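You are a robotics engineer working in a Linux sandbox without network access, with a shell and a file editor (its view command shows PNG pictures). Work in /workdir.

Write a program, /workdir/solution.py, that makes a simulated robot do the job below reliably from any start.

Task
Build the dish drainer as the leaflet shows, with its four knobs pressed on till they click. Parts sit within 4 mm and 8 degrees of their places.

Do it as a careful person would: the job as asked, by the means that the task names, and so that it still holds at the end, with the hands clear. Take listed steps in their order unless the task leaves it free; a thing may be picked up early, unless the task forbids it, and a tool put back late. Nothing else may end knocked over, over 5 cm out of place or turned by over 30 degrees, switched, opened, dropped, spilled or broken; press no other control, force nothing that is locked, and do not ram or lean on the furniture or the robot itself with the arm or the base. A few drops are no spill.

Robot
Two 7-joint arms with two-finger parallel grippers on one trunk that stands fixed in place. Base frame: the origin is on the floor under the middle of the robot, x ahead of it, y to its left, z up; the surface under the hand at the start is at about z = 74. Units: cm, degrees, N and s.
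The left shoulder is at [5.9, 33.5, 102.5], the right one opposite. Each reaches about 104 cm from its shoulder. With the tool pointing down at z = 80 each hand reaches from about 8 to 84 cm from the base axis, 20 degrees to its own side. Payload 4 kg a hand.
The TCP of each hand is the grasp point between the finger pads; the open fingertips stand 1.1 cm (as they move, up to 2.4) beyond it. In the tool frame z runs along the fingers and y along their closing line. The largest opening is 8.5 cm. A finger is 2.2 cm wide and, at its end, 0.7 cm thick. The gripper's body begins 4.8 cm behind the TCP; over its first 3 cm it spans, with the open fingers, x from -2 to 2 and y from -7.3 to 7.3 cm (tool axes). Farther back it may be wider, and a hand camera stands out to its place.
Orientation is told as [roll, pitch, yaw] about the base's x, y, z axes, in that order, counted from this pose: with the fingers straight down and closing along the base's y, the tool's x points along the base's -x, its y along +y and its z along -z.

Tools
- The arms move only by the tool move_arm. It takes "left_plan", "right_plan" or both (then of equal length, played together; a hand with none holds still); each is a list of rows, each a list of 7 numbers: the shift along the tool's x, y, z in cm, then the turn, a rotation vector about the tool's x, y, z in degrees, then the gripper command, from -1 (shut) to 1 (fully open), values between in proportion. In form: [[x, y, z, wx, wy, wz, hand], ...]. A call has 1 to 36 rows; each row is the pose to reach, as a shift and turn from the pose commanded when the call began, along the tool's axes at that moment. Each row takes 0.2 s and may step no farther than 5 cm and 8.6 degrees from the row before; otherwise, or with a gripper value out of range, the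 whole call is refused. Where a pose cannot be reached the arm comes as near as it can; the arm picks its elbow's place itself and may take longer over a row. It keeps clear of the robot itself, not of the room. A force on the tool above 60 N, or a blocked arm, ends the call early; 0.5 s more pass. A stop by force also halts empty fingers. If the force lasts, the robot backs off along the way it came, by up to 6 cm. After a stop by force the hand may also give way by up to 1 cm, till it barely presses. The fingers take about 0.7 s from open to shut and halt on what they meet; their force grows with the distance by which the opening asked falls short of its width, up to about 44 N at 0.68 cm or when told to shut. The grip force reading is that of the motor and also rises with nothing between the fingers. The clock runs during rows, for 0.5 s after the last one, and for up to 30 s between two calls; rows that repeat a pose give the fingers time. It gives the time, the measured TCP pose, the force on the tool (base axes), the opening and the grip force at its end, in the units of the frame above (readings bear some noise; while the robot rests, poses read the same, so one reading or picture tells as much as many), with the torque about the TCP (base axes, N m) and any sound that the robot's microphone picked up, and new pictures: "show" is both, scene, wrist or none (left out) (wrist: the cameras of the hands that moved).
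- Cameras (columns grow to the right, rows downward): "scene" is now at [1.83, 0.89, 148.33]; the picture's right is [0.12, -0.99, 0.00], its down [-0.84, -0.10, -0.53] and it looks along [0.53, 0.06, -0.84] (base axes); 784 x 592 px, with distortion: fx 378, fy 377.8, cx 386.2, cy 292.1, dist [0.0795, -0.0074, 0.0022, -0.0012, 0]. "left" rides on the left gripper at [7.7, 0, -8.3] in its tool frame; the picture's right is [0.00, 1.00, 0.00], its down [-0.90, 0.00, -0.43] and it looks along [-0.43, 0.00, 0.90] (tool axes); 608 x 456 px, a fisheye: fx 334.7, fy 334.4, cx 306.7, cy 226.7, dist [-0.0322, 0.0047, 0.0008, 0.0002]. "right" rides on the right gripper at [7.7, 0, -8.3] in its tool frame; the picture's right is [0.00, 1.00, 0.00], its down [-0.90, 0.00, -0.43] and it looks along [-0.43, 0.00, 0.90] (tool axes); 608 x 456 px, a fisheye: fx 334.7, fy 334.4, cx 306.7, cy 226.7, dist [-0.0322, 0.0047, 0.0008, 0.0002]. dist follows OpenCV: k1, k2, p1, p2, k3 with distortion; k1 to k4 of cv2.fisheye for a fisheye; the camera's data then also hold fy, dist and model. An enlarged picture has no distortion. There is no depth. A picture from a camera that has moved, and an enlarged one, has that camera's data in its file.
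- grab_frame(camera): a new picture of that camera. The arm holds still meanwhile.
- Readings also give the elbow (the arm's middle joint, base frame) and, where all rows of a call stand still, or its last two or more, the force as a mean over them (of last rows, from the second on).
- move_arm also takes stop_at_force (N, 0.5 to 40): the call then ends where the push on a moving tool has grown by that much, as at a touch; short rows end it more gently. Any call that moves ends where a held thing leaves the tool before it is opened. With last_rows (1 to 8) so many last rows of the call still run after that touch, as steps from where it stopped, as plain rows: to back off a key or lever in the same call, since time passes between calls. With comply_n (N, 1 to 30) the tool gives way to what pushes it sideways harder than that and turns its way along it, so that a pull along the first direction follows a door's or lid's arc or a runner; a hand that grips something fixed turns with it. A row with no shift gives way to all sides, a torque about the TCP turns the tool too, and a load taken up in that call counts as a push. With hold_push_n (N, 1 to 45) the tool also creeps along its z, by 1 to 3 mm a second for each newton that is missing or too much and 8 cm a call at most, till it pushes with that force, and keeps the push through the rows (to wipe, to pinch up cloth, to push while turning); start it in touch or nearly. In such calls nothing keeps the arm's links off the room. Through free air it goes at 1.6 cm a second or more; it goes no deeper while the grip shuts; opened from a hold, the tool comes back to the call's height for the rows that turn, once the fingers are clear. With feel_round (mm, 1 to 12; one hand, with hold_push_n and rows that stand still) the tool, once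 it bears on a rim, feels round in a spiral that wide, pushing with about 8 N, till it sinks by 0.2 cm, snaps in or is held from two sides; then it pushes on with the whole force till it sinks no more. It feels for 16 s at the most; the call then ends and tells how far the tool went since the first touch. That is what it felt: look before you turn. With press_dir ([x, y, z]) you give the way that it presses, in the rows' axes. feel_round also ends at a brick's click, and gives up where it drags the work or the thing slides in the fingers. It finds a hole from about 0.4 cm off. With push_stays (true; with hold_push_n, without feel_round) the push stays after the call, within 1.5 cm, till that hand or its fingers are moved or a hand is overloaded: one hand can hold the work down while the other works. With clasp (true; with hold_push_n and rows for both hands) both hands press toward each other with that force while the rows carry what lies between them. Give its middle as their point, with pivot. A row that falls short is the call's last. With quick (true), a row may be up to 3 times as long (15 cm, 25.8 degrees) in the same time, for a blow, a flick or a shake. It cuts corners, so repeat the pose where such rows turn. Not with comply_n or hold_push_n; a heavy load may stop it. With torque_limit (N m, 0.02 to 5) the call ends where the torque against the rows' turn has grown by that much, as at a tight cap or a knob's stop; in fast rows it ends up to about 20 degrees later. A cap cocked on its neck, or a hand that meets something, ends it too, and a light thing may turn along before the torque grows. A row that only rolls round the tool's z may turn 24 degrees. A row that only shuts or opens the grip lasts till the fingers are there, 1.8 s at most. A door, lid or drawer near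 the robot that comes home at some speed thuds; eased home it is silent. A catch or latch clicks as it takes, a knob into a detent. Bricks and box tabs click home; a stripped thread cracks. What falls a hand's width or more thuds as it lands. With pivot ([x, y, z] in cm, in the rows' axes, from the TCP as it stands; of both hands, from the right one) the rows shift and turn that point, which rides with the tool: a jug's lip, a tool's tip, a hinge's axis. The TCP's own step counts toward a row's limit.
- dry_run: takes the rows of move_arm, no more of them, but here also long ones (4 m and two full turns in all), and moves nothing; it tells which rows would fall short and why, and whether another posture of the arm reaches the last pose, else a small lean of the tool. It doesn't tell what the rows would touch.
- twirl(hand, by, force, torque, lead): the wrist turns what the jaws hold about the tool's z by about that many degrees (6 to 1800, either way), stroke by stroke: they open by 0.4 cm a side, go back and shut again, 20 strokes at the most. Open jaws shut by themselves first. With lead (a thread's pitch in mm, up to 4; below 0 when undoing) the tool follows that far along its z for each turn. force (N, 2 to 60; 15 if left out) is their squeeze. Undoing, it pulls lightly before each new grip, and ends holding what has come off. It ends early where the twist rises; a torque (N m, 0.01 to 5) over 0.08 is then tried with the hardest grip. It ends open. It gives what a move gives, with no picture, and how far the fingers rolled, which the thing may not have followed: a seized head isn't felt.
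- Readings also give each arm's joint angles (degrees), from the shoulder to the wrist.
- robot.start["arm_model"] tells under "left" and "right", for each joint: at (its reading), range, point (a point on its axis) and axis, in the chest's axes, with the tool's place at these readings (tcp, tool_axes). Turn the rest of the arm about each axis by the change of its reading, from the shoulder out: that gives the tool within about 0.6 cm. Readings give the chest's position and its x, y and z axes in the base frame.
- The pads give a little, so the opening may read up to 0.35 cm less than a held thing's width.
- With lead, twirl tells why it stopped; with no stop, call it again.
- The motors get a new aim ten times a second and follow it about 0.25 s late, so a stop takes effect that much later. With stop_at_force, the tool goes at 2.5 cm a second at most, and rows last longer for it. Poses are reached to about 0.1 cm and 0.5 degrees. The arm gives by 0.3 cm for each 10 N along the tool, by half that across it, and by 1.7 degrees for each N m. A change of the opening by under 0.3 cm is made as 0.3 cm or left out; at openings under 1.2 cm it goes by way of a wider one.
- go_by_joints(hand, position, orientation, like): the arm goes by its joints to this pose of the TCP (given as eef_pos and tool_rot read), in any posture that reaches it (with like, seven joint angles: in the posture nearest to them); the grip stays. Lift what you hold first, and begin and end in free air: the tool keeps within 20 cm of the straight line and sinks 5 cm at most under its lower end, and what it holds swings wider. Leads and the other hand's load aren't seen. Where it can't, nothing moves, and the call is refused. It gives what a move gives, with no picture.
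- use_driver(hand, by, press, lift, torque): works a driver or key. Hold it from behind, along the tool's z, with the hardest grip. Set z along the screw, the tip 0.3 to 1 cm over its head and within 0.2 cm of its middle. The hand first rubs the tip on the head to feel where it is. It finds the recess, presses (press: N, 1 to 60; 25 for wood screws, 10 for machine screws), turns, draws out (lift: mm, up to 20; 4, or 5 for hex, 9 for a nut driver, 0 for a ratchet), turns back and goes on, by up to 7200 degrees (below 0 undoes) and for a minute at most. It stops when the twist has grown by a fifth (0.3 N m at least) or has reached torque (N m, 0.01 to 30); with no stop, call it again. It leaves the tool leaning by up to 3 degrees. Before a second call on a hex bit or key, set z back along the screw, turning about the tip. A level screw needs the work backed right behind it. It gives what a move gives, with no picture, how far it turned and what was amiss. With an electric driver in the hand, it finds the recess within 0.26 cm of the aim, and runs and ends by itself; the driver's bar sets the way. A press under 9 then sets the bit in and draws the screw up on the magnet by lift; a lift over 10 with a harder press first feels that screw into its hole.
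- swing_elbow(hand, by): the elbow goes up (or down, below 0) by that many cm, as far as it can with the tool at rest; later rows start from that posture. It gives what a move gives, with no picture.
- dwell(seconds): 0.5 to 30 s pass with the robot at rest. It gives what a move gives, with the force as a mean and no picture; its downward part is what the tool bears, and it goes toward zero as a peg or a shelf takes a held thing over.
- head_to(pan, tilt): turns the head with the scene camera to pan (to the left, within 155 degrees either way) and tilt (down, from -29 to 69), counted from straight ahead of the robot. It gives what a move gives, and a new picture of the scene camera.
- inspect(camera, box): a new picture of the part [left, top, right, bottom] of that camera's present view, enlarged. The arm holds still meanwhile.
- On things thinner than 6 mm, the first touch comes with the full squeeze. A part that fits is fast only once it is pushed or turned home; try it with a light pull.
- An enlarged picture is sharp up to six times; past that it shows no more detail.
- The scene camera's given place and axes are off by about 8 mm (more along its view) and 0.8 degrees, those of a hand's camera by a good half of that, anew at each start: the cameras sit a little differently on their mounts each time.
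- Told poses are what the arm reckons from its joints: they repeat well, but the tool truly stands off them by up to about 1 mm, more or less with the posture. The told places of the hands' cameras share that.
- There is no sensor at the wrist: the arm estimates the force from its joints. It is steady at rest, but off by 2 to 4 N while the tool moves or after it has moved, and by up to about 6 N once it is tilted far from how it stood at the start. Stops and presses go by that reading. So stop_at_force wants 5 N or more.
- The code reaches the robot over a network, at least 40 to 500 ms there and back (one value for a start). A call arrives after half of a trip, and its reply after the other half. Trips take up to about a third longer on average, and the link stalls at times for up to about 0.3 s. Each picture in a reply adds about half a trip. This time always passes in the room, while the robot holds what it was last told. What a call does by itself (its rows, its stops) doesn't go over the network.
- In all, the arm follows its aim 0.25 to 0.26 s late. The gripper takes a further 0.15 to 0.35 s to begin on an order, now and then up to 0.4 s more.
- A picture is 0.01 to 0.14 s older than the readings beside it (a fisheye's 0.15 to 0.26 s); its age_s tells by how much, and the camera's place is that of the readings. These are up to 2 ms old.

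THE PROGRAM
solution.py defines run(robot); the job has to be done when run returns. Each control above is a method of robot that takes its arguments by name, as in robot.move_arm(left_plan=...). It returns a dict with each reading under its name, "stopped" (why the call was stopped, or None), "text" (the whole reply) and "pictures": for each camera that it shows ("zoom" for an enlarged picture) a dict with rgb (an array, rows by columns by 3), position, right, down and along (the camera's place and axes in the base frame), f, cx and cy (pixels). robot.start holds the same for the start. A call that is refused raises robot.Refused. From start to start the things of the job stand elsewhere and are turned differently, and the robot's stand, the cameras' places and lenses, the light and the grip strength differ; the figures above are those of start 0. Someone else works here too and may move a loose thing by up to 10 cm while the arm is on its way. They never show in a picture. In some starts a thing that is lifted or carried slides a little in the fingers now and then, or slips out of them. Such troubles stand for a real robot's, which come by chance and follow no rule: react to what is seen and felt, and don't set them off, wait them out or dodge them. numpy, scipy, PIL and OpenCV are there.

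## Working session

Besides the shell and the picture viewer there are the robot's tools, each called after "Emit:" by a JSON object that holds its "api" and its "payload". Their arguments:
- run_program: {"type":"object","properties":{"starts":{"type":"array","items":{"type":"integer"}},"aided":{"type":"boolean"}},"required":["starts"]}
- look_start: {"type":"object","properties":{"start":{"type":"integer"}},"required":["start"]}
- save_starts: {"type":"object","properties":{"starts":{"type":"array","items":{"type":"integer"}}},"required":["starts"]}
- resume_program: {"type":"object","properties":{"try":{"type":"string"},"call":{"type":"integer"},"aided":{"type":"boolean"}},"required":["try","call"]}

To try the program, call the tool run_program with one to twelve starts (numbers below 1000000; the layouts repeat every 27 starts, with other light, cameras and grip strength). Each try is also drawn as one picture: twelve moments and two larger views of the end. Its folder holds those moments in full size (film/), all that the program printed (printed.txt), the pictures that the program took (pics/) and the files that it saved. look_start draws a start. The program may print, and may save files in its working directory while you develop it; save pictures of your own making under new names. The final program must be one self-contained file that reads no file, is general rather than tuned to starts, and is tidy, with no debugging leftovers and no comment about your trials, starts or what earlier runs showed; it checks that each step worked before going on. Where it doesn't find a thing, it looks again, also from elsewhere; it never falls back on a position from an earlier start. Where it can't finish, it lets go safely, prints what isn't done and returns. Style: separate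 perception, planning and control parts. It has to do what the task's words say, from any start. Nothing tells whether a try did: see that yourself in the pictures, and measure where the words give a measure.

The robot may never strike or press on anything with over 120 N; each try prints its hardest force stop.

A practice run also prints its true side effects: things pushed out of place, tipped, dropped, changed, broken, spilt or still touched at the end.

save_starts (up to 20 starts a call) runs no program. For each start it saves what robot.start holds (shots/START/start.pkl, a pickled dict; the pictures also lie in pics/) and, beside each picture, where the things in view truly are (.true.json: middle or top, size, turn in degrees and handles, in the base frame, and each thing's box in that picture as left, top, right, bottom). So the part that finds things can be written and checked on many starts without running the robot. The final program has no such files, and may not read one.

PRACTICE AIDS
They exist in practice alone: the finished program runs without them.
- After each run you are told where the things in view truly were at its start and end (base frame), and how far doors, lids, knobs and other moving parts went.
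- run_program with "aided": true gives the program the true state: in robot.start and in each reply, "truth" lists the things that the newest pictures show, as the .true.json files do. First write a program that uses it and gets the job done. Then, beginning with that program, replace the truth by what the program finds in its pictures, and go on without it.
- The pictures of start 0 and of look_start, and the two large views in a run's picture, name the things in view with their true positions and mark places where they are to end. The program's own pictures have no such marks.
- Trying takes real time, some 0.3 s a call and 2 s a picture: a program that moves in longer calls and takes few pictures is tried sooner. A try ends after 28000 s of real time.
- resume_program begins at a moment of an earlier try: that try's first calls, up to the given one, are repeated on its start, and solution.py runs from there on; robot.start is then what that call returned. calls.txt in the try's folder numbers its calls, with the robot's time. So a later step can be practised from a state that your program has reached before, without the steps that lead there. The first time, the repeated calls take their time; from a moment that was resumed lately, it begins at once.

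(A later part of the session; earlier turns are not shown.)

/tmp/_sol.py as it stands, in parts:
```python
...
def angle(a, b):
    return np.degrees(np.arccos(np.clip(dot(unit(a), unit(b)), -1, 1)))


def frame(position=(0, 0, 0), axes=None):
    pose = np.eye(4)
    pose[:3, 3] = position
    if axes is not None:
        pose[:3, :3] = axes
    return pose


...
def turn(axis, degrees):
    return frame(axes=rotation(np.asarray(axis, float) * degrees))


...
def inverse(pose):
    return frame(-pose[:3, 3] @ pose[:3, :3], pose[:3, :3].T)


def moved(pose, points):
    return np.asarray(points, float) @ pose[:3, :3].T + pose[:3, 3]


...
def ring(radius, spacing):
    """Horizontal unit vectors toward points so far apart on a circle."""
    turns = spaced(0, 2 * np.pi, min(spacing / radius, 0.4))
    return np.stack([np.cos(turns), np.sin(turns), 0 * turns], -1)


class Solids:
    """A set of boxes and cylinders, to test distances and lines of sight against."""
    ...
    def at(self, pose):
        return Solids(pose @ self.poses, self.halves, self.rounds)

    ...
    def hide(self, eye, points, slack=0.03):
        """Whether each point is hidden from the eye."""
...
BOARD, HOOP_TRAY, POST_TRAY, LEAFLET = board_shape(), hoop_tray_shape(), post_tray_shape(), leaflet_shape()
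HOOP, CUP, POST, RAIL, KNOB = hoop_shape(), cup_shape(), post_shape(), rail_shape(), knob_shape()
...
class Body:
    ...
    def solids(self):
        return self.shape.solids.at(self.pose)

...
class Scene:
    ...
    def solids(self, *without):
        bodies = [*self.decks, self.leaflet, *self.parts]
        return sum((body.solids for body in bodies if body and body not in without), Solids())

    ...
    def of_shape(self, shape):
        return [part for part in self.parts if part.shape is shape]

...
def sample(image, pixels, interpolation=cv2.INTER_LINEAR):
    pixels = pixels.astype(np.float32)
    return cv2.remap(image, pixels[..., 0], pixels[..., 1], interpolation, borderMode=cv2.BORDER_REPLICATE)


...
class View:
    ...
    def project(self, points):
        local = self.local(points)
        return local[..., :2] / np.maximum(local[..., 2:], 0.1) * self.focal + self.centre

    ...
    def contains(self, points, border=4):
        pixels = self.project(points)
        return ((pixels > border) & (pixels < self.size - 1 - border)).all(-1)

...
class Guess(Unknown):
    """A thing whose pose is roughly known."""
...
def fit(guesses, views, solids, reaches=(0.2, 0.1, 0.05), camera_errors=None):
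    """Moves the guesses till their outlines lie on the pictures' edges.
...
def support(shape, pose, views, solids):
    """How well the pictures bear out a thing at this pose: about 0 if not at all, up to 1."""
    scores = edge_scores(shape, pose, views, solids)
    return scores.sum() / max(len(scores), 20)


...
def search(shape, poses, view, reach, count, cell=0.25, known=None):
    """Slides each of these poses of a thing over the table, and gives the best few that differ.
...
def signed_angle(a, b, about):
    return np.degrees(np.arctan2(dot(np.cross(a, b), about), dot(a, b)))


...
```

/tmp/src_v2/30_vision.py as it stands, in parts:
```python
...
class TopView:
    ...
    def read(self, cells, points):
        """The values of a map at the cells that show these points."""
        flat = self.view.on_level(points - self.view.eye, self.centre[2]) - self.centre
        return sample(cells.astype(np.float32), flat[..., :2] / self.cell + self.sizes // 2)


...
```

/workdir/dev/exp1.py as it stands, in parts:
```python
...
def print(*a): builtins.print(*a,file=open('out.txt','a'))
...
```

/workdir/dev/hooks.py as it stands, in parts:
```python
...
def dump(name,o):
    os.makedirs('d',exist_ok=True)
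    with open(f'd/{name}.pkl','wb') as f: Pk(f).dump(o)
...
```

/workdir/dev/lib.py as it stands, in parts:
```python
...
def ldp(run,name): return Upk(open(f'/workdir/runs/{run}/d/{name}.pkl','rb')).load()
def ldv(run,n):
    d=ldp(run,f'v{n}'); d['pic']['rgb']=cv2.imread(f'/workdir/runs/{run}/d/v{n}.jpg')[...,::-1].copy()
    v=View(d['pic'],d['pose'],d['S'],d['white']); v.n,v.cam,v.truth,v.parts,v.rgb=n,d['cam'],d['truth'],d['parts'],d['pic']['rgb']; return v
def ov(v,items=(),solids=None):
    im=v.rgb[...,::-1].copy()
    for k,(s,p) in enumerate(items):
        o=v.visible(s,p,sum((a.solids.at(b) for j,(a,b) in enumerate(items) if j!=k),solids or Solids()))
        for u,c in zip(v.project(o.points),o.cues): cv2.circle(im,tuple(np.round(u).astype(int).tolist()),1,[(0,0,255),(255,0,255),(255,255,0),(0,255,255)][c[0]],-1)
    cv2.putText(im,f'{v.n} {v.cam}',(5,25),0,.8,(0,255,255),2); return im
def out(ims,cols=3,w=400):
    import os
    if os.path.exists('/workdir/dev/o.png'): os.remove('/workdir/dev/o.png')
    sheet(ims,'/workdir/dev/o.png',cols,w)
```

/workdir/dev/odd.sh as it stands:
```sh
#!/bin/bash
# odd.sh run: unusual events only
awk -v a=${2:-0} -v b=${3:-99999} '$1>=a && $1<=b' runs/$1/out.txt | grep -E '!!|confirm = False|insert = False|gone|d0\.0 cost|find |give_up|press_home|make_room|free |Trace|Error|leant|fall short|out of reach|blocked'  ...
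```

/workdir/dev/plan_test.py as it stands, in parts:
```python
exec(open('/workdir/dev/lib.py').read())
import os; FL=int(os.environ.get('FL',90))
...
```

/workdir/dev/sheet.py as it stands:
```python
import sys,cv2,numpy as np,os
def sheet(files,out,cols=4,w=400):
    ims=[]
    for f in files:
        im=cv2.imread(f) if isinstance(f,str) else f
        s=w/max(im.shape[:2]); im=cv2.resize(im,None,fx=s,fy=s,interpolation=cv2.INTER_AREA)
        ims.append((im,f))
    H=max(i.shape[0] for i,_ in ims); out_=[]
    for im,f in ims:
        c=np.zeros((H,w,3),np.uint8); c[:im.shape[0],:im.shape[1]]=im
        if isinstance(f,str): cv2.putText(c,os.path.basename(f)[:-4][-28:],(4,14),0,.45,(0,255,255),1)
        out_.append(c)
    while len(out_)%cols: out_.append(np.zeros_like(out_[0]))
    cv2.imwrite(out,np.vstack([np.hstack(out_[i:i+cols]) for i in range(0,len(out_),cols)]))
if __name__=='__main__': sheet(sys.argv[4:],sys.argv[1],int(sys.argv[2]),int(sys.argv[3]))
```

View /workdir/dev/o.png

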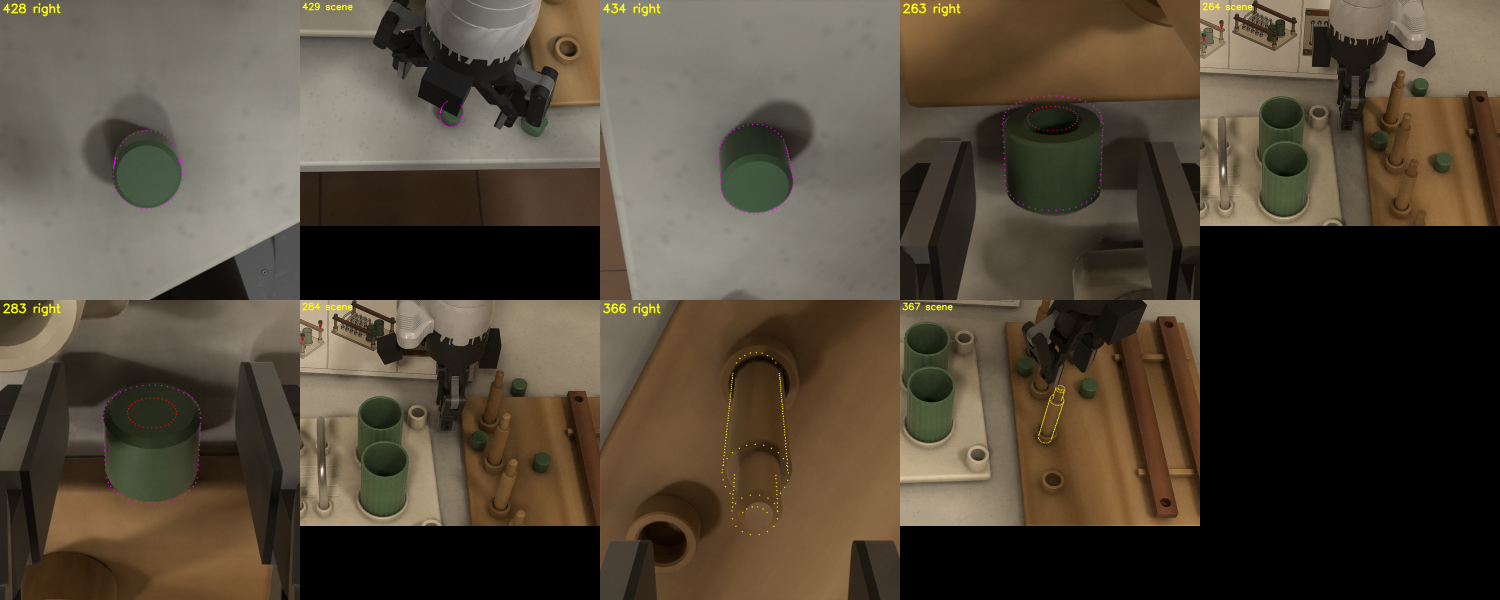

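```bash
cd /workdir; cat > /tmp/a.py <<'E'
exec(open('/workdir/dev/lib.py').read())
import os,re,multiprocessing as mp
def one(r):
    res=[]
    r=os.path.basename(r)
    ns=sorted(int(re.findall(r'v(\d+)',f)[-1]) for f in glob.glob(f'/workdir/runs/{r}/d/v*.pkl'))
    for n in ns:
        d=ldp(r,f'v{n}'); v=None
        for s,p in d['parts']:
            if s not in (CUP,KNOB): continue
            if abs(p[2,2])>.99 and p[2,2]>0 and n%4: continue
            if .02<abs(p[2,2])<.999 and d['cam']=='scene': continue
            eye=d['pose'][:3,3]
            H,inner,band=(8.5,2.0,2.62) if s is CUP else (1.8,.38,.75)
            for z,f in ((H,1),(0,-1)):
                c=moved(p,z*Z); a=angle(f*p[:3,2],eye-c)
                if a>72: continue
                loc=(c-eye)@d['pose'][:3,:3]; px=loc[:2]/loc[2]*d['pic']['f']+(d['pic']['cx'],d['pic']['cy'])
                if loc[2]<0 or (px<20).any() or (px>700).any() or d['pic']['f']/loc[2]<8: continue
                v=v or ldv(r,n)
                others=sum((a_.solids.at(b) for a_,b in d['parts'] if b is not p),Solids())
                pts=np.stack([moved(p,k*ring(1,.2)+z*Z) for k in (inner/2,inner,band)])
                if not v.contains(pts).all() or others.hide(eye,pts.reshape(-1,3)).mean()>.2 or v.robot_solids.hide(eye,pts.reshape(-1,3),-(1.0 if v.cam=='scene' else .1)).any(): continue
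                g=Guess(s,p,.1,1); vv=copy.copy(v); fit([g],[vv],others,(.15,.05)); q=g.pose
                if support(s,q,[v],others)<.55: continue
                pts=np.stack([moved(q,k*ring(1,.2)+z*Z) for k in (inner/2,inner,band)])
                sh=sample(v.smooth,v.project(pts))[...,0]; lip=np.median(sh[2])
                res.append((s.name,f,abs(p[2,2])<.5,float(np.percentile(np.abs(sh[:2]-lip),70)),float(lip-np.median(sh[:2])),int(a),r,n,v.cam))
    return res
R=sum(mp.Pool(2).map(one,sorted(glob.glob('/workdir/runs/018_*'))+['014_start15','014_start0','017_start0','014_start10'],1),[])
pickle.dump(R,open('/tmp/R.pkl','wb'))
for k in sorted({x[:3] for x in R}):
    l=sorted(x[3:] for x in R if x[:3]==k); c=np.array([x[0] for x in l]); print(k,len(c),np.percentile(c,[0,2,10,50,90,98,100]))
    odd=(l[:7] if (k[0]=='cup')==(k[1]==1) else l[-7:]); print('   ',[(round(x[0],2),round(x[1],2),x[2],x[3][2:].replace('_start','/'),x[4],x[5][0]) for x in odd])
E
OMP_NUM_THREADS=1 python /tmp/a.py
```

```text
('cup', -1, np.False_) 1 [0.033 0.033 0.033 0.033 0.033 0.033 0.033]
    [(0.03, -0.03, 37, '7/0', 303, 's')]
('cup', -1, np.True_) 6 [0.057 0.058 0.064 0.085 0.099 0.1   0.1  ]
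    [(0.06, 0.03, 65, '7/0', 345, 's'), (0.07, 0.05, 65, '7/0', 341, 's'), (0.08, 0.06, 64, '4/10', 199, 's'), (0.09, 0.06, 64, '4/10', 205, 's'), (0.1, 0.07, 63, '4/10', 209, 's'), (0.1, 0.07, 64, '4/10', 195, 's')]
('cup', 1, np.False_) 379 [0.573 0.596 0.63  0.759 1.116 1.701 1.83 ]
    [(0.57, 0.53, 44, '8/60', 384, 's'), (0.58, 0.52, 49, '8/9', 212, 's'), (0.59, 0.54, 44, '8/60', 396, 's'), (0.59, 0.53, 44, '8/60', 432, 's'), (0.59, 0.55, 49, '7/0', 92, 's'), (0.59, 0.55, 49, '4/0', 92, 's'), (0.59, 0.53, 44, '8/60', 268, 's')]
('cup', 1, np.True_) 29 [0.072 0.074 0.082 0.105 0.295 1.    1.061]
    [(0.07, 0.01, 46, '7/0', 241, 'l'), (0.08, 0.0, 46, '7/0', 258, 'l'), (0.08, 0.03, 46, '4/0', 47, 's'), (0.08, 0.02, 45, '7/0', 224, 'l'), (0.09, 0.04, 47, '4/0', 358, 's'), (0.09, 0.02, 47, '7/0', 253, 's'), (0.09, 0.02, 46, '4/0', 165, 's')]
('knob', -1, np.False_) 128 [0.785 0.816 0.855 1.097 1.269 1.818 1.901]
    [(0.79, 0.72, 35, '8/68', 253, 'l'), (0.8, 0.75, 36, '8/68', 328, 's'), (0.81, 0.73, 36, '8/68', 560, 's'), (0.82, 0.75, 36, '8/68', 340, 's'), (0.82, 0.75, 36, '8/68', 503, 's'), (0.82, 0.74, 36, '8/68', 334, 's'), (0.84, 0.71, 36, '8/68', 363, 's')]
('knob', -1, np.True_) 58 [0.03  0.034 0.066 0.634 0.955 1.186 1.198]
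    [(0.03, 0.02, 51, '8/26', 366, 's'), (0.03, 0.01, 51, '8/26', 310, 's'), (0.05, 0.01, 51, '8/26', 370, 's'), (0.05, 0.01, 53, '4/10', 486, 's'), (0.06, 0.02, 53, '4/10', 237, 's'), (0.06, 0.01, 53, '4/10', 284, 's'), (0.07, -0.02, 56, '4/15', 395, 's')]
('knob', 1, np.False_) 230 [0.003 0.005 0.007 0.014 0.067 0.413 1.026]
    [(0.3, -0.02, 39, '8/48', 692, 'r'), (0.41, 0.4, 22, '8/48', 632, 'r'), (0.42, -0.3, 24, '8/48', 540, 'l'), (0.52, -0.07, 24, '8/26', 580, 'l'), (0.98, 0.79, 28, '4/15', 220, 's'), (0.99, 0.82, 28, '4/15', 224, 's'), (1.03, 0.8, 28, '4/15', 184, 's')]
('knob', 1, np.True_) 68 [0.015 0.016 0.022 0.05  0.111 0.15  0.343]
    [(0.11, -0.05, 19, '8/8', 651, 'l'), (0.13, 0.09, 62, '8/60', 374, 'l'), (0.13, -0.04, 21, '4/15', 662, 'l'), (0.14, 0.01, 71, '4/10', 336, 'r'), (0.14, 0.09, 65, '8/68', 412, 'r'), (0.15, 0.09, 39, '8/67', 218, 'l'), (0.34, 0.28, 61, '8/8', 392, 'r')]
```

```bash
cd /workdir; cat > dev/stat.py <<'E'
import re,glob,sys,collections,numpy as np
R=collections.defaultdict(list)
for f in sorted(sum((glob.glob(f'/workdir/runs/{p}*/out.txt') for p in sys.argv[1:]),[])):
    for l in open(f):
        m=re.search(r'(confirm) = \w+ (\w+) \[\s*\S+\s+\S+\s+([\d.]+)\s*\].*?(placed)? \w+ \[[^]]*\] sup (\S+)',l)
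        if m: R[m[1],m[2],bool(m[4]),m[4] and round(float(m[3]))].append((float(m[5]),f.split('/')[-2],l.split()[0]))
        m=re.search(r'(measure_in_hand) = (\w+) .*? sup (\S+)',l)
        if m: R[m[1],m[2]].append((float(m[3]),f.split('/')[-2],l.split()[0]))
        m=re.search(r' sight (\w+) ',l)
        if m: sh=m[1]
        m=re.search(r' sight = .*? sup (\S+)',l)
        if m: R['sight',sh].append((float(m[1]),f.split('/')[-2],l.split()[0]))
for k in sorted(R,key=str):
    l=sorted(R[k]); print(k,len(l),np.percentile([x[0] for x in l],[5,25,50]).round(2),' '.join(f'{x[0]}@{x[1].replace("_start","/")}:{x[2]}' for x in l[:3]))
E
python dev/stat.py 018
```

```text
('confirm', 'cup', False, None) 41 [0.83 0.87 0.92] 0.57@018/48:232 0.64@018/25:234 0.83@018/45:217
('confirm', 'cup', True, 80) 38 [0.81 0.83 0.88] 0.79@018/9:267 0.8@018/60:569 0.81@018/48:245
('confirm', 'hoop', False, None) 2 [0.58 0.6  0.61] 0.58@018/67:207 0.64@018/67:211
('confirm', 'hoop', True, 79) 50 [0.7  0.74 0.78] 0.59@018/8:99 0.6@018/45:143 0.7@018/48:119
('confirm', 'hoop', True, 80) 99 [0.65 0.7  0.73] 0.58@018/60:569 0.6@018/60:569 0.63@018/25:721
('confirm', 'knob', False, None) 131 [0.5  0.73 0.84] 0.04@018/8:539 0.1@018/48:593 0.23@018/48:284
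('confirm', 'knob', True, 85) 74 [0.9  0.94 0.95] 0.85@018/68:585 0.88@018/26:599 0.88@018/9:586
('confirm', 'post', True, 80) 52 [0.59 0.67 0.73] 0.3@018/48:367 0.37@018/1:323 0.59@018/48:380
('confirm', 'post', True, 81) 65 [0.7  0.76 0.79] 0.44@018/25:721 0.63@018/8:716 0.67@018/1:661
('confirm', 'rail', False, None) 2 [0.78 0.78 0.78] 0.78@018/68:424 0.78@018/68:428
('confirm', 'rail', True, 76) 14 [0.64 0.74 0.78] 0.63@018/1:378 0.64@018/25:369 0.73@018/48:461
('confirm', 'rail', True, 77) 6 [0.77 0.77 0.78] 0.77@018/60:375 0.77@018/60:400 0.77@018/8:378
('confirm', 'rail', True, 84) 38 [0.67 0.83 0.88] 0.63@018/1:661 0.65@018/8:716 0.67@018/67:706
('measure_in_hand', 'cup') 20 [0.68 0.72 0.75] 0.68@018/48:239 0.68@018/9:261 0.69@018/67:290
('measure_in_hand', 'hoop') 49 [0.68 0.72 0.75] 0.65@018/68:106 0.68@018/26:106 0.68@018/26:128
('measure_in_hand', 'knob') 53 [0.51 0.76 0.82] 0.37@018/1:644 0.4@018/48:633 0.41@018/8:699
('measure_in_hand', 'post') 40 [0.69 0.74 0.78] 0.65@018/26:298 0.66@018/67:351 0.69@018/8:360
('measure_in_hand', 'rail') 20 [0.81 0.86 0.89] 0.8@018/67:431 0.81@018/26:379 0.82@018/45:398
('sight', 'cup') 21 [0.91 0.92 0.93] 0.88@018/8:200 0.91@018/25:190 0.91@018/48:188
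('sight', 'hoop') 2 [0.76 0.76 0.76] 0.76@018/67:178 0.77@018/67:144
('sight', 'knob') 45 [0.67 0.85 0.89] 0.4@018/45:434 0.63@018/48:273 0.67@018/1:257
('sight', 'post') 1 [0.59 0.59 0.59] 0.59@018/48:375
('sight', 'rail') 1 [0.83 0.83 0.83] 0.83@018/68:416
```

```bash
cd /workdir; for s in 1 8 25 9 26; do echo == $s; W=130 dev/odd.sh 018_start$s; done; for x in "67 128 168" "68 404 425" "68 540 560"; do set -- $x; awk -v a=$2 -v b=$3 '$1>=a && $1<=b' runs/018_start$1/out.txt | grep -v confirm | sed -E 's/ +/ /g' | cut -c1-210; done
```

```text
== 1
 562 1180 carry Leg(knob [29.33 -8.24 75.1 ] tilt 90.0 [err [0.03 0.06 0. ] t90] right grip 33 tilt 45/0 -> [ 39.18 -18.4 76.28] d
 593 1252 carry Leg(knob [ 39.87 -19.12 76.28] tilt 90.0 [err [ 0.07 -0.02 -0.02] t90] right grip 4 tilt 55/35 -> [ 39.81 -19.04 7
== 8
 539 1260 confirm = False knob [ 48.47 -24.65 76.1 ] [err [24.47 -1.45 1.2 ] t180] knob [ 0.08 0.15 0. 0. -0. 0. ] sup 0.04 seen 1
 540 1262 carry !! Mishap the knob is not where it was
 550 1286 examine = gone
 554 1297 find knob [ 48.47 -24.65 76.1 ]
 597 1413 carry Leg(knob [ 24. -23.15 74.92] tilt 180.0 [err [0. 0.05 0.02] t180] right grip 19 tilt 35/55 -> [ 33.47 -27.71 76.3 
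 627 1495 carry Leg(knob [ 32.9 -27.08 76.3 ] tilt 90.0 [err [ 0. 0.02 -0. ] t86] left grip 5 tilt 45/45 -> [ 32.84 -27.07 75.22] 
 641 1527 give_up
 652 1547 carry !! Mishap there is no free way for the hand
 653 1556 carry Leg(knob [ 33.03 -27.16 76.3 ] tilt 90.0 [err [ 0.13 -0.06 -0. ] t90] left grip 5 tilt 45/45 -> [ 32.84 -27.07 75.
== 25
 531 1327 carry Leg(knob [21.58 -9.48 75.07] tilt 90.0 [err [-0.02 0.02 -0.03] t90] left grip 11 tilt 0/0 -> [ 39.21 -18.5 76.25] 
 564 1420 carry Leg(knob [ 39.96 -19.15 76.25] tilt 90.0 [err [ 0.06 -0.05 -0.05] t90] right grip 4 tilt 55/35 -> [ 39.85 -19.14 7
 627 1563 carry Leg(knob [ 60.69 -23.38 74.87] tilt 180.0 [err [ 29.99 -19.68 -10.43] t0] right grip 19 tilt 35/55 -> [ 61.5 -31.9
 656 1621 carry Leg(knob [ 61.54 -31. 75.05] tilt 90.0 [err [ 30.84 -27.3 -10.25] t0] left grip 4 tilt 55/35 -> [ 51.82 -22.26 75.
== 9
 208 432 carry !! Mishap the fingers met something on their way
== 26
 134 265 find hoop [40.85 3.42 80.81]
 135 267 sight hoop [40.85 3.42 80.81]
 141 279 locate = hoop 2 views [140, 141] S([40.44 4.03 75.51] up [ 0.11 -0.02 0.99] sup 0.48 ev 25 seen 1.2) S([43.15 8.71 75.72] up [-0.02 1. 0.02] sup 0.41 ev 8 seen 0.9) S([45.32 7.93 77.46] up [-0.01 1. -0
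 141 280 find_swing = from [-13. 3. -59. 121. 12. 36. -25.] to None stages None
 144 288 sight = S([40.55 3.45 75.27] up [-0.05 -0. 1. ] sup 0.77 ev 133 seen 1.8)
 147 293 carry Leg(hoop [31.8 33.44 79.25] tilt 0.0 [err [ 0. -0.06 -0.05] t0] placed left grip 3 tilt 15/15 -> [40.61 6.6 75.63] d1.4 cost 5.0)
 155 310 take = width 1.0
 159 319 review [40.67 6.57 82.08]
 168 338 find hoop [40.67 6.57 80.88]
 408 833 find rail [ 48.58 -22.77 77. ]
 409 835 sight rail [ 48.58 -22.77 77. ]
 413 846 locate = rail 2 views [412, 413] S([ 49.39 -27.84 75.87] up [-0. 0.02 1. ] sup 0.75 ev 172 seen 1.8) S([ 49.6 -20.79 75.13] up [-0.01 1. 0. ] sup 0.17 ev -38 seen 1.0) S([ 42.35 -21.9 76.03] up [0.01 1
 416 854 sight = S([ 49.38 -27.82 75.91] up [-0. -0.01 1. ] sup 0.83 ev 304 seen 2.7)
 420 862 carry Leg(rail [ 49.38 -27.83 76.41] tilt 0.7 [err [ 0.08 0.07 -0.09] t0] right grip 0 tilt 1/0 -> [43.67 9.7 83.39] d2.2 cost 4.8)
 542 1101 > move_arm {'stop_at_force': 10} [55.0, -37.36, 77.42] [-1.3, 1.0, 1.7] ["stopped in row 11 (right hand): the force on the tool changed by as much as was asked; the commanded pose now lies on the row'
 543 1102 carry !! Mishap the fingers met something on their way
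 549 1110 examine knob [ 55.04 -37.39 74.88] tilt 0.0 [err [ 0.04 0.01 -0.02] t0]
 549 1110 sight knob [ 55.04 -37.39 74.88] knob [ 55.04 -37.39 74.88] tilt 0.0 [err [ 0.04 0.01 -0.02] t0]
 553 1118 locate = knob 2 views [552, 553] S([ 55.05 -37.49 73.86] up [ 0.02 -0.04 1. ] sup 0.88 ev 39 seen 0.9) S([ 55.69 -38.09 74.23] up [-1. 0.01 0.02] sup 0.35 ev -0 seen 0.8) S([ 55.2 -38.28 75.23] up [-1
 556 1125 sight = S([ 54.99 -37.39 73.99] up [ 0. -0. 1.] sup 0.70 ev 57 seen 2.0)
 556 1125 examine = knob [ 54.99 -37.39 74.89] tilt 0.0 [err [-0.01 0.01 -0.01] t0]
 560 1134 carry Leg(knob [ 54.99 -37.39 74.89] tilt 0.0 [err [-0.01 0.01 -0.01] t0] right grip 0 tilt 0/0 -> [62.73 -3.17 84.39] d1.2 cost 4.8)
```

```bash
cd /workdir; awk '$1>=198 && $1<=209' runs/018_start9/out.txt | sed -E 's/ +/ /g' | cut -c1-210 | tail -6; cat > /tmp/a.py <<'E'
exec(open('/workdir/dev/lib.py').read())
import os,re
for r in sorted(glob.glob('/workdir/runs/018_*')):
    r=os.path.basename(r); n=min(int(re.findall(r's(\d+).pkl',f)[0]) for f in glob.glob(f'/workdir/runs/{r}/d/s*.pkl')); sc=ldp(r,f's{n}').scene
    T=ldp(r,f'v{n-2}')['truth']+ldp(r,f'v{n-8}')['truth']; s=''
    for sh,nm in ((HOOP,'plate hoop'),(POST,'corner post'),(RAIL,'side rail')):
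        e=[min((p.middle-t['centre'] for t in T if t['name']==nm),key=np.linalg.norm) for p in sc.of_shape(sh)]; s+=f' {sh.name} {np.mean(e,0).round(2)}'
    print(r,s)
r='018_start68'; sc=ldp(r,'s549').scene
vs=[ldv(r,n) for n in (552,556,412)]
out([ov(v,[(POST_TRAY,sc.trays[1].pose)]) for v in vs],3,500)
E
python /tmp/a.py
```

```text
 198 413 sight = S([62.74 19.74 75.18] up [0. 0. 1.] sup 0.94 ev 250 seen 3.8)
 198 413 examine = cup [62.74 19.74 79.43] tilt 0.0 [err [0.04 0.04 0.03] t0]
 201 420 carry Leg(cup [62.74 19.74 79.43] tilt 0.0 [err [0.04 0.04 0.03] t0] left grip 0 tilt 0/0 -> [58.16 -9.74 75.58] d1.0 cost 4.6)
 205 427 confirm = True cup [62.7 19.74 79.34] tilt 0.3 [err [ 0. 0.04 -0.06] t0] cup [-0.04 -0. -0.09 0.17 -0.21 0.92] sup 0.94 seen 2.0
 207 431 > move_arm {'stop_at_force': 10} [62.78, 19.64, 85.13] [1.4, 0.1, -0.4] ["stopped in row 10 (left hand): the force on the tool changed by as much as was asked; the commanded pose now lies on the row's 
 208 432 carry !! Mishap the fingers met something on their way
018_start1  hoop [-0.11 -0.06 -0.08] post [-0.1   0.06  0.  ] rail [-0.07  0.06  0.  ]
018_start25  hoop [-0.02 -0.02 -0.11] post [-0.19  0.04 -0.03] rail [-0.15  0.06 -0.03]
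018_start26  hoop [-0.07  0.03 -0.14] post [-0.21  0.1  -0.06] rail [-0.22  0.1  -0.06]
018_start45  hoop [-0.06 -0.05 -0.07] post [-0.2   0.07  0.01] rail [-0.21  0.03  0.01]
018_start48  hoop [ 0.01 -0.05 -0.1 ] post [-0.1   0.03 -0.02] rail [-0.1   0.03 -0.02]
018_start60  hoop [-0.08 -0.09 -0.04] post [-0.13 -0.03  0.04] rail [-0.16 -0.08  0.04]
018_start67  hoop [ 0.02 -0.06 -0.05] post [-0.12  0.03  0.03] rail [-0.13  0.03  0.03]
018_start68  hoop [-0.   -0.07 -0.09] post [-0.16  0.03 -0.01] rail [-0.16  0.03 -0.01]
018_start8  hoop [-0.12 -0.06 -0.06] post [-0.08  0.06  0.02] rail [-0.05  0.06  0.02]
018_start9  hoop [ 0.02 -0.09 -0.1 ] post [-0.05  0.05 -0.02] rail [-0.04  0.05 -0.02]Traceback (most recent call last):
  File "/tmp/a.py", line 9, in <module>
    r='018_start68'; sc=ldp(r,'s549').scene
                        ~~~^^^^^^^^^^
  File "<string>", line 42, in ldp
FileNotFoundError: [Errno 2] No such file or directory: '/workdir/runs/018_start68/d/s549.pkl'
```

View /workdir/dev/o.png

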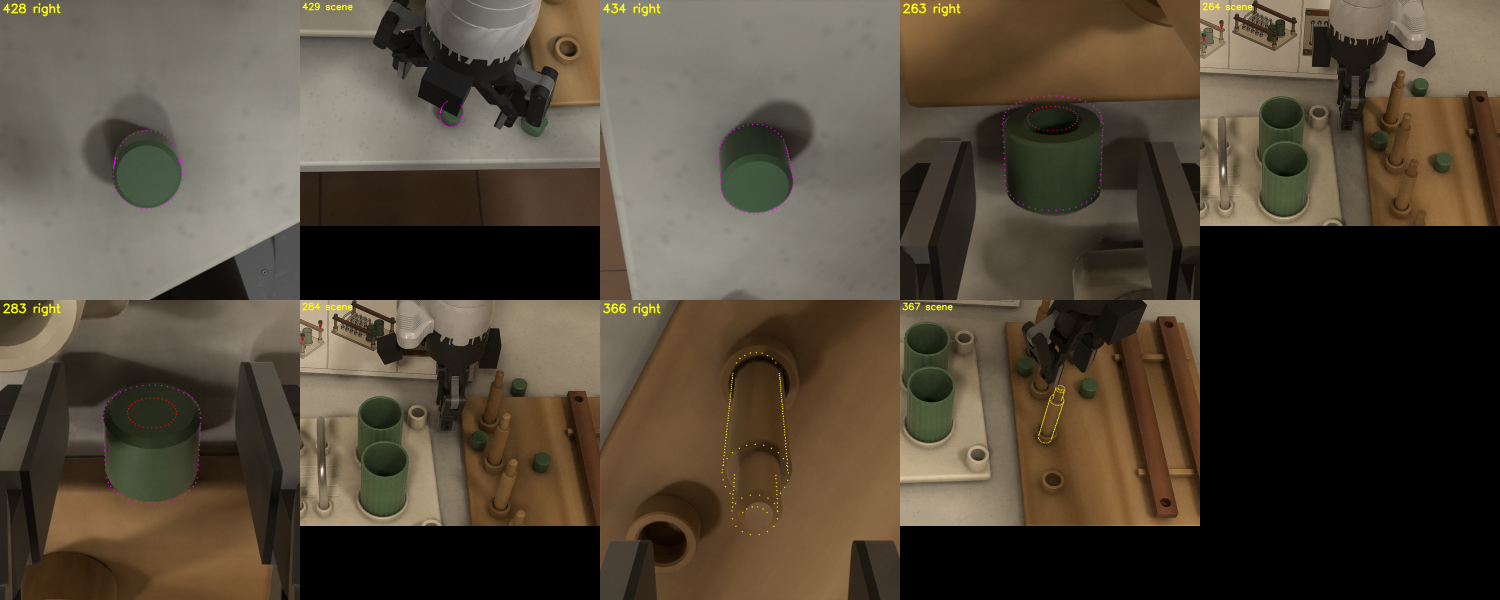

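```bash
cd /workdir; awk '$1>=208 && $1<=222' runs/018_start9/out.txt | grep -E "examine|carry" | sed -E 's/ +/ /g' | cut -c1-150; cat > /tmp/a.py <<'E'
exec(open('/workdir/dev/lib.py').read())
r='018_start68'; sc=ldp(r,'s543').scene
vs=[ldv(r,n) for n in (552,556,412)]
out([ov(v,[(POST_TRAY,sc.trays[1].pose)]) for v in vs],3,500)
E
python /tmp/a.py
```

```text
 208 432 carry !! Mishap the fingers met something on their way
 213 442 examine cup [62.22 25.91 78.69] tilt 0.1 [err [ 0.72 0.31 -0.71] t0]
 220 459 examine = cup [61.59 25.65 79.43] tilt 0.0 [err [0.09 0.05 0.03] t0]
```

View /workdir/dev/o.png

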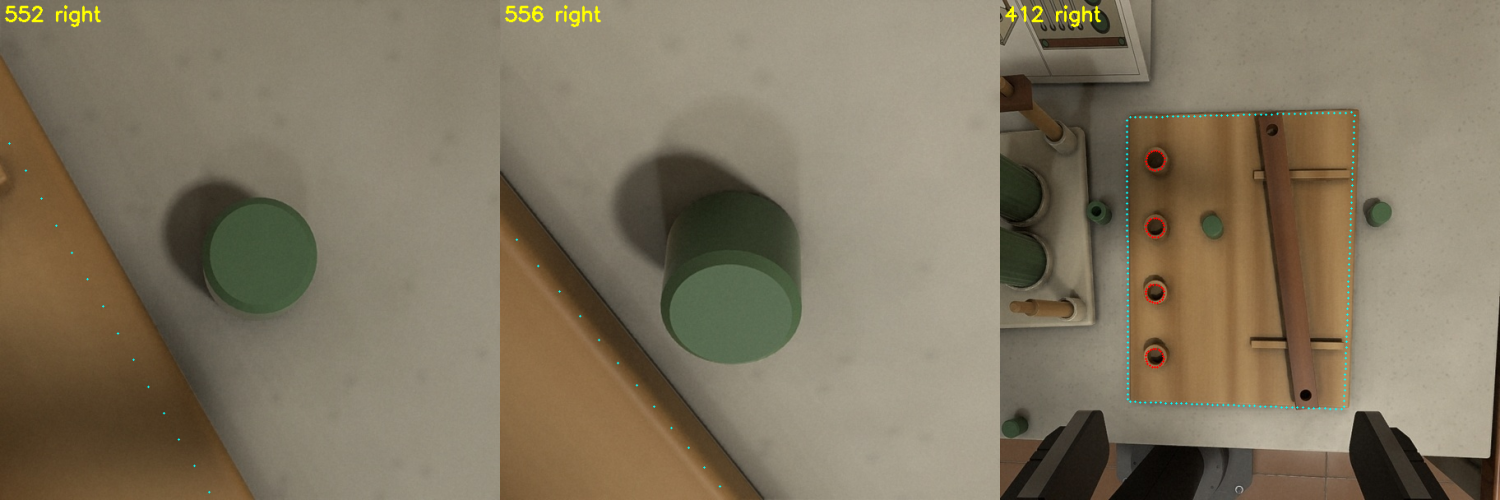

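```bash
cd /workdir; cat > /tmp/a.py <<'E'
exec(open('/workdir/dev/lib.py').read())
import os,re
res=collections.defaultdict(list)
for r in sorted(glob.glob('/workdir/runs/018_*')):
    r=os.path.basename(r); n0=min(int(re.findall(r's(\d+).pkl',f)[0]) for f in glob.glob(f'/workdir/runs/{r}/d/s*.pkl')); sc=ldp(r,f's{n0}').scene
    T=ldp(r,f'v{n0-2}')['truth']+ldp(r,f'v{n0-8}')['truth']
    true=[]
    for tr,sh,nm in ((sc.trays[0],HOOP,'plate hoop'),(sc.trays[1],POST,'corner post')):
        ps=sc.of_shape(sh); q=np.array([min((t['centre'] for t in T if t['name']==nm),key=lambda c:np.linalg.norm(c-p.middle)) for p in ps]); m=np.array([p.middle for p in ps])
        a=signed_angle(m[-1]-m[0],(q[-1]-q[0]),Z); M=frame(q.mean(0)*(1,1,0))@turn(Z,a)@frame(-m.mean(0)*(1,1,0)); true.append(M@tr.pose)
    for f in glob.glob(f'/workdir/runs/{r}/d/v*.pkl'):
        n=int(re.findall(r'v(\d+)',f)[-1]); d=ldp(r,f'v{n}')
        if n<n0 or d['cam']=='scene': continue
        v=None
        for tr,P in zip(sc.trays,true):
            half=tr.shape.solids.halves[0]; eye=moved(inverse(P),d['pose'][:3,3])
            for ax,sg in itertools.product((0,1),(-1,1)):
                over=sg*eye[ax]-half[ax]
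                if abs(over)>.3*eye[2] or eye[2]>32: continue
                pts=np.zeros((60,3)); pts[:,ax]=sg*half[ax]; pts[:,1-ax]=np.linspace(-.9,.9,60)*half[1-ax]; pts[:,2]=0.1 if over>0 else 1.0
                v=v or ldv(r,n); W=moved(P,pts); ok=v.contains(W,30)
                if ok.sum()<6: continue
                W=W[ok]; ok=~v.robot_solids.hide(v.eye,W,-.3); W=W[ok]
                if len(W)<6: continue
                offs=np.arange(-1,1.01,.04); prof=np.median(sample(v.smooth,v.project(W[:,None]+offs[:,None]*sg*P[:3,ax]))[...,2],0)
                st=prof[:-2]-prof[2:]
                if st.max()>.05: res[tr.shape.name,ax,sg].append(half[ax]+offs[1:-1][st.argmax()])
for k in sorted(res): print(k,len(res[k]),np.percentile(res[k],[20,50,80]))
E
OMP_NUM_THREADS=1 python /tmp/a.py
```

```text
('hoop tray', 0, -1) 4 [13.97 13.99 14.01]
('hoop tray', 0, 1) 41 [13.89 13.93 14.01]
('hoop tray', 1, -1) 32 [12.39 12.47 12.51]
('hoop tray', 1, 1) 25 [12.43  12.47  12.518]
('post tray', 0, -1) 10 [15.92 15.96 16.  ]
('post tray', 0, 1) 12 [15.888 16.02  16.04 ]
('post tray', 1, -1) 16 [12.85 12.87 12.89]
('post tray', 1, 1) 41 [12.01 12.05 12.09]
```

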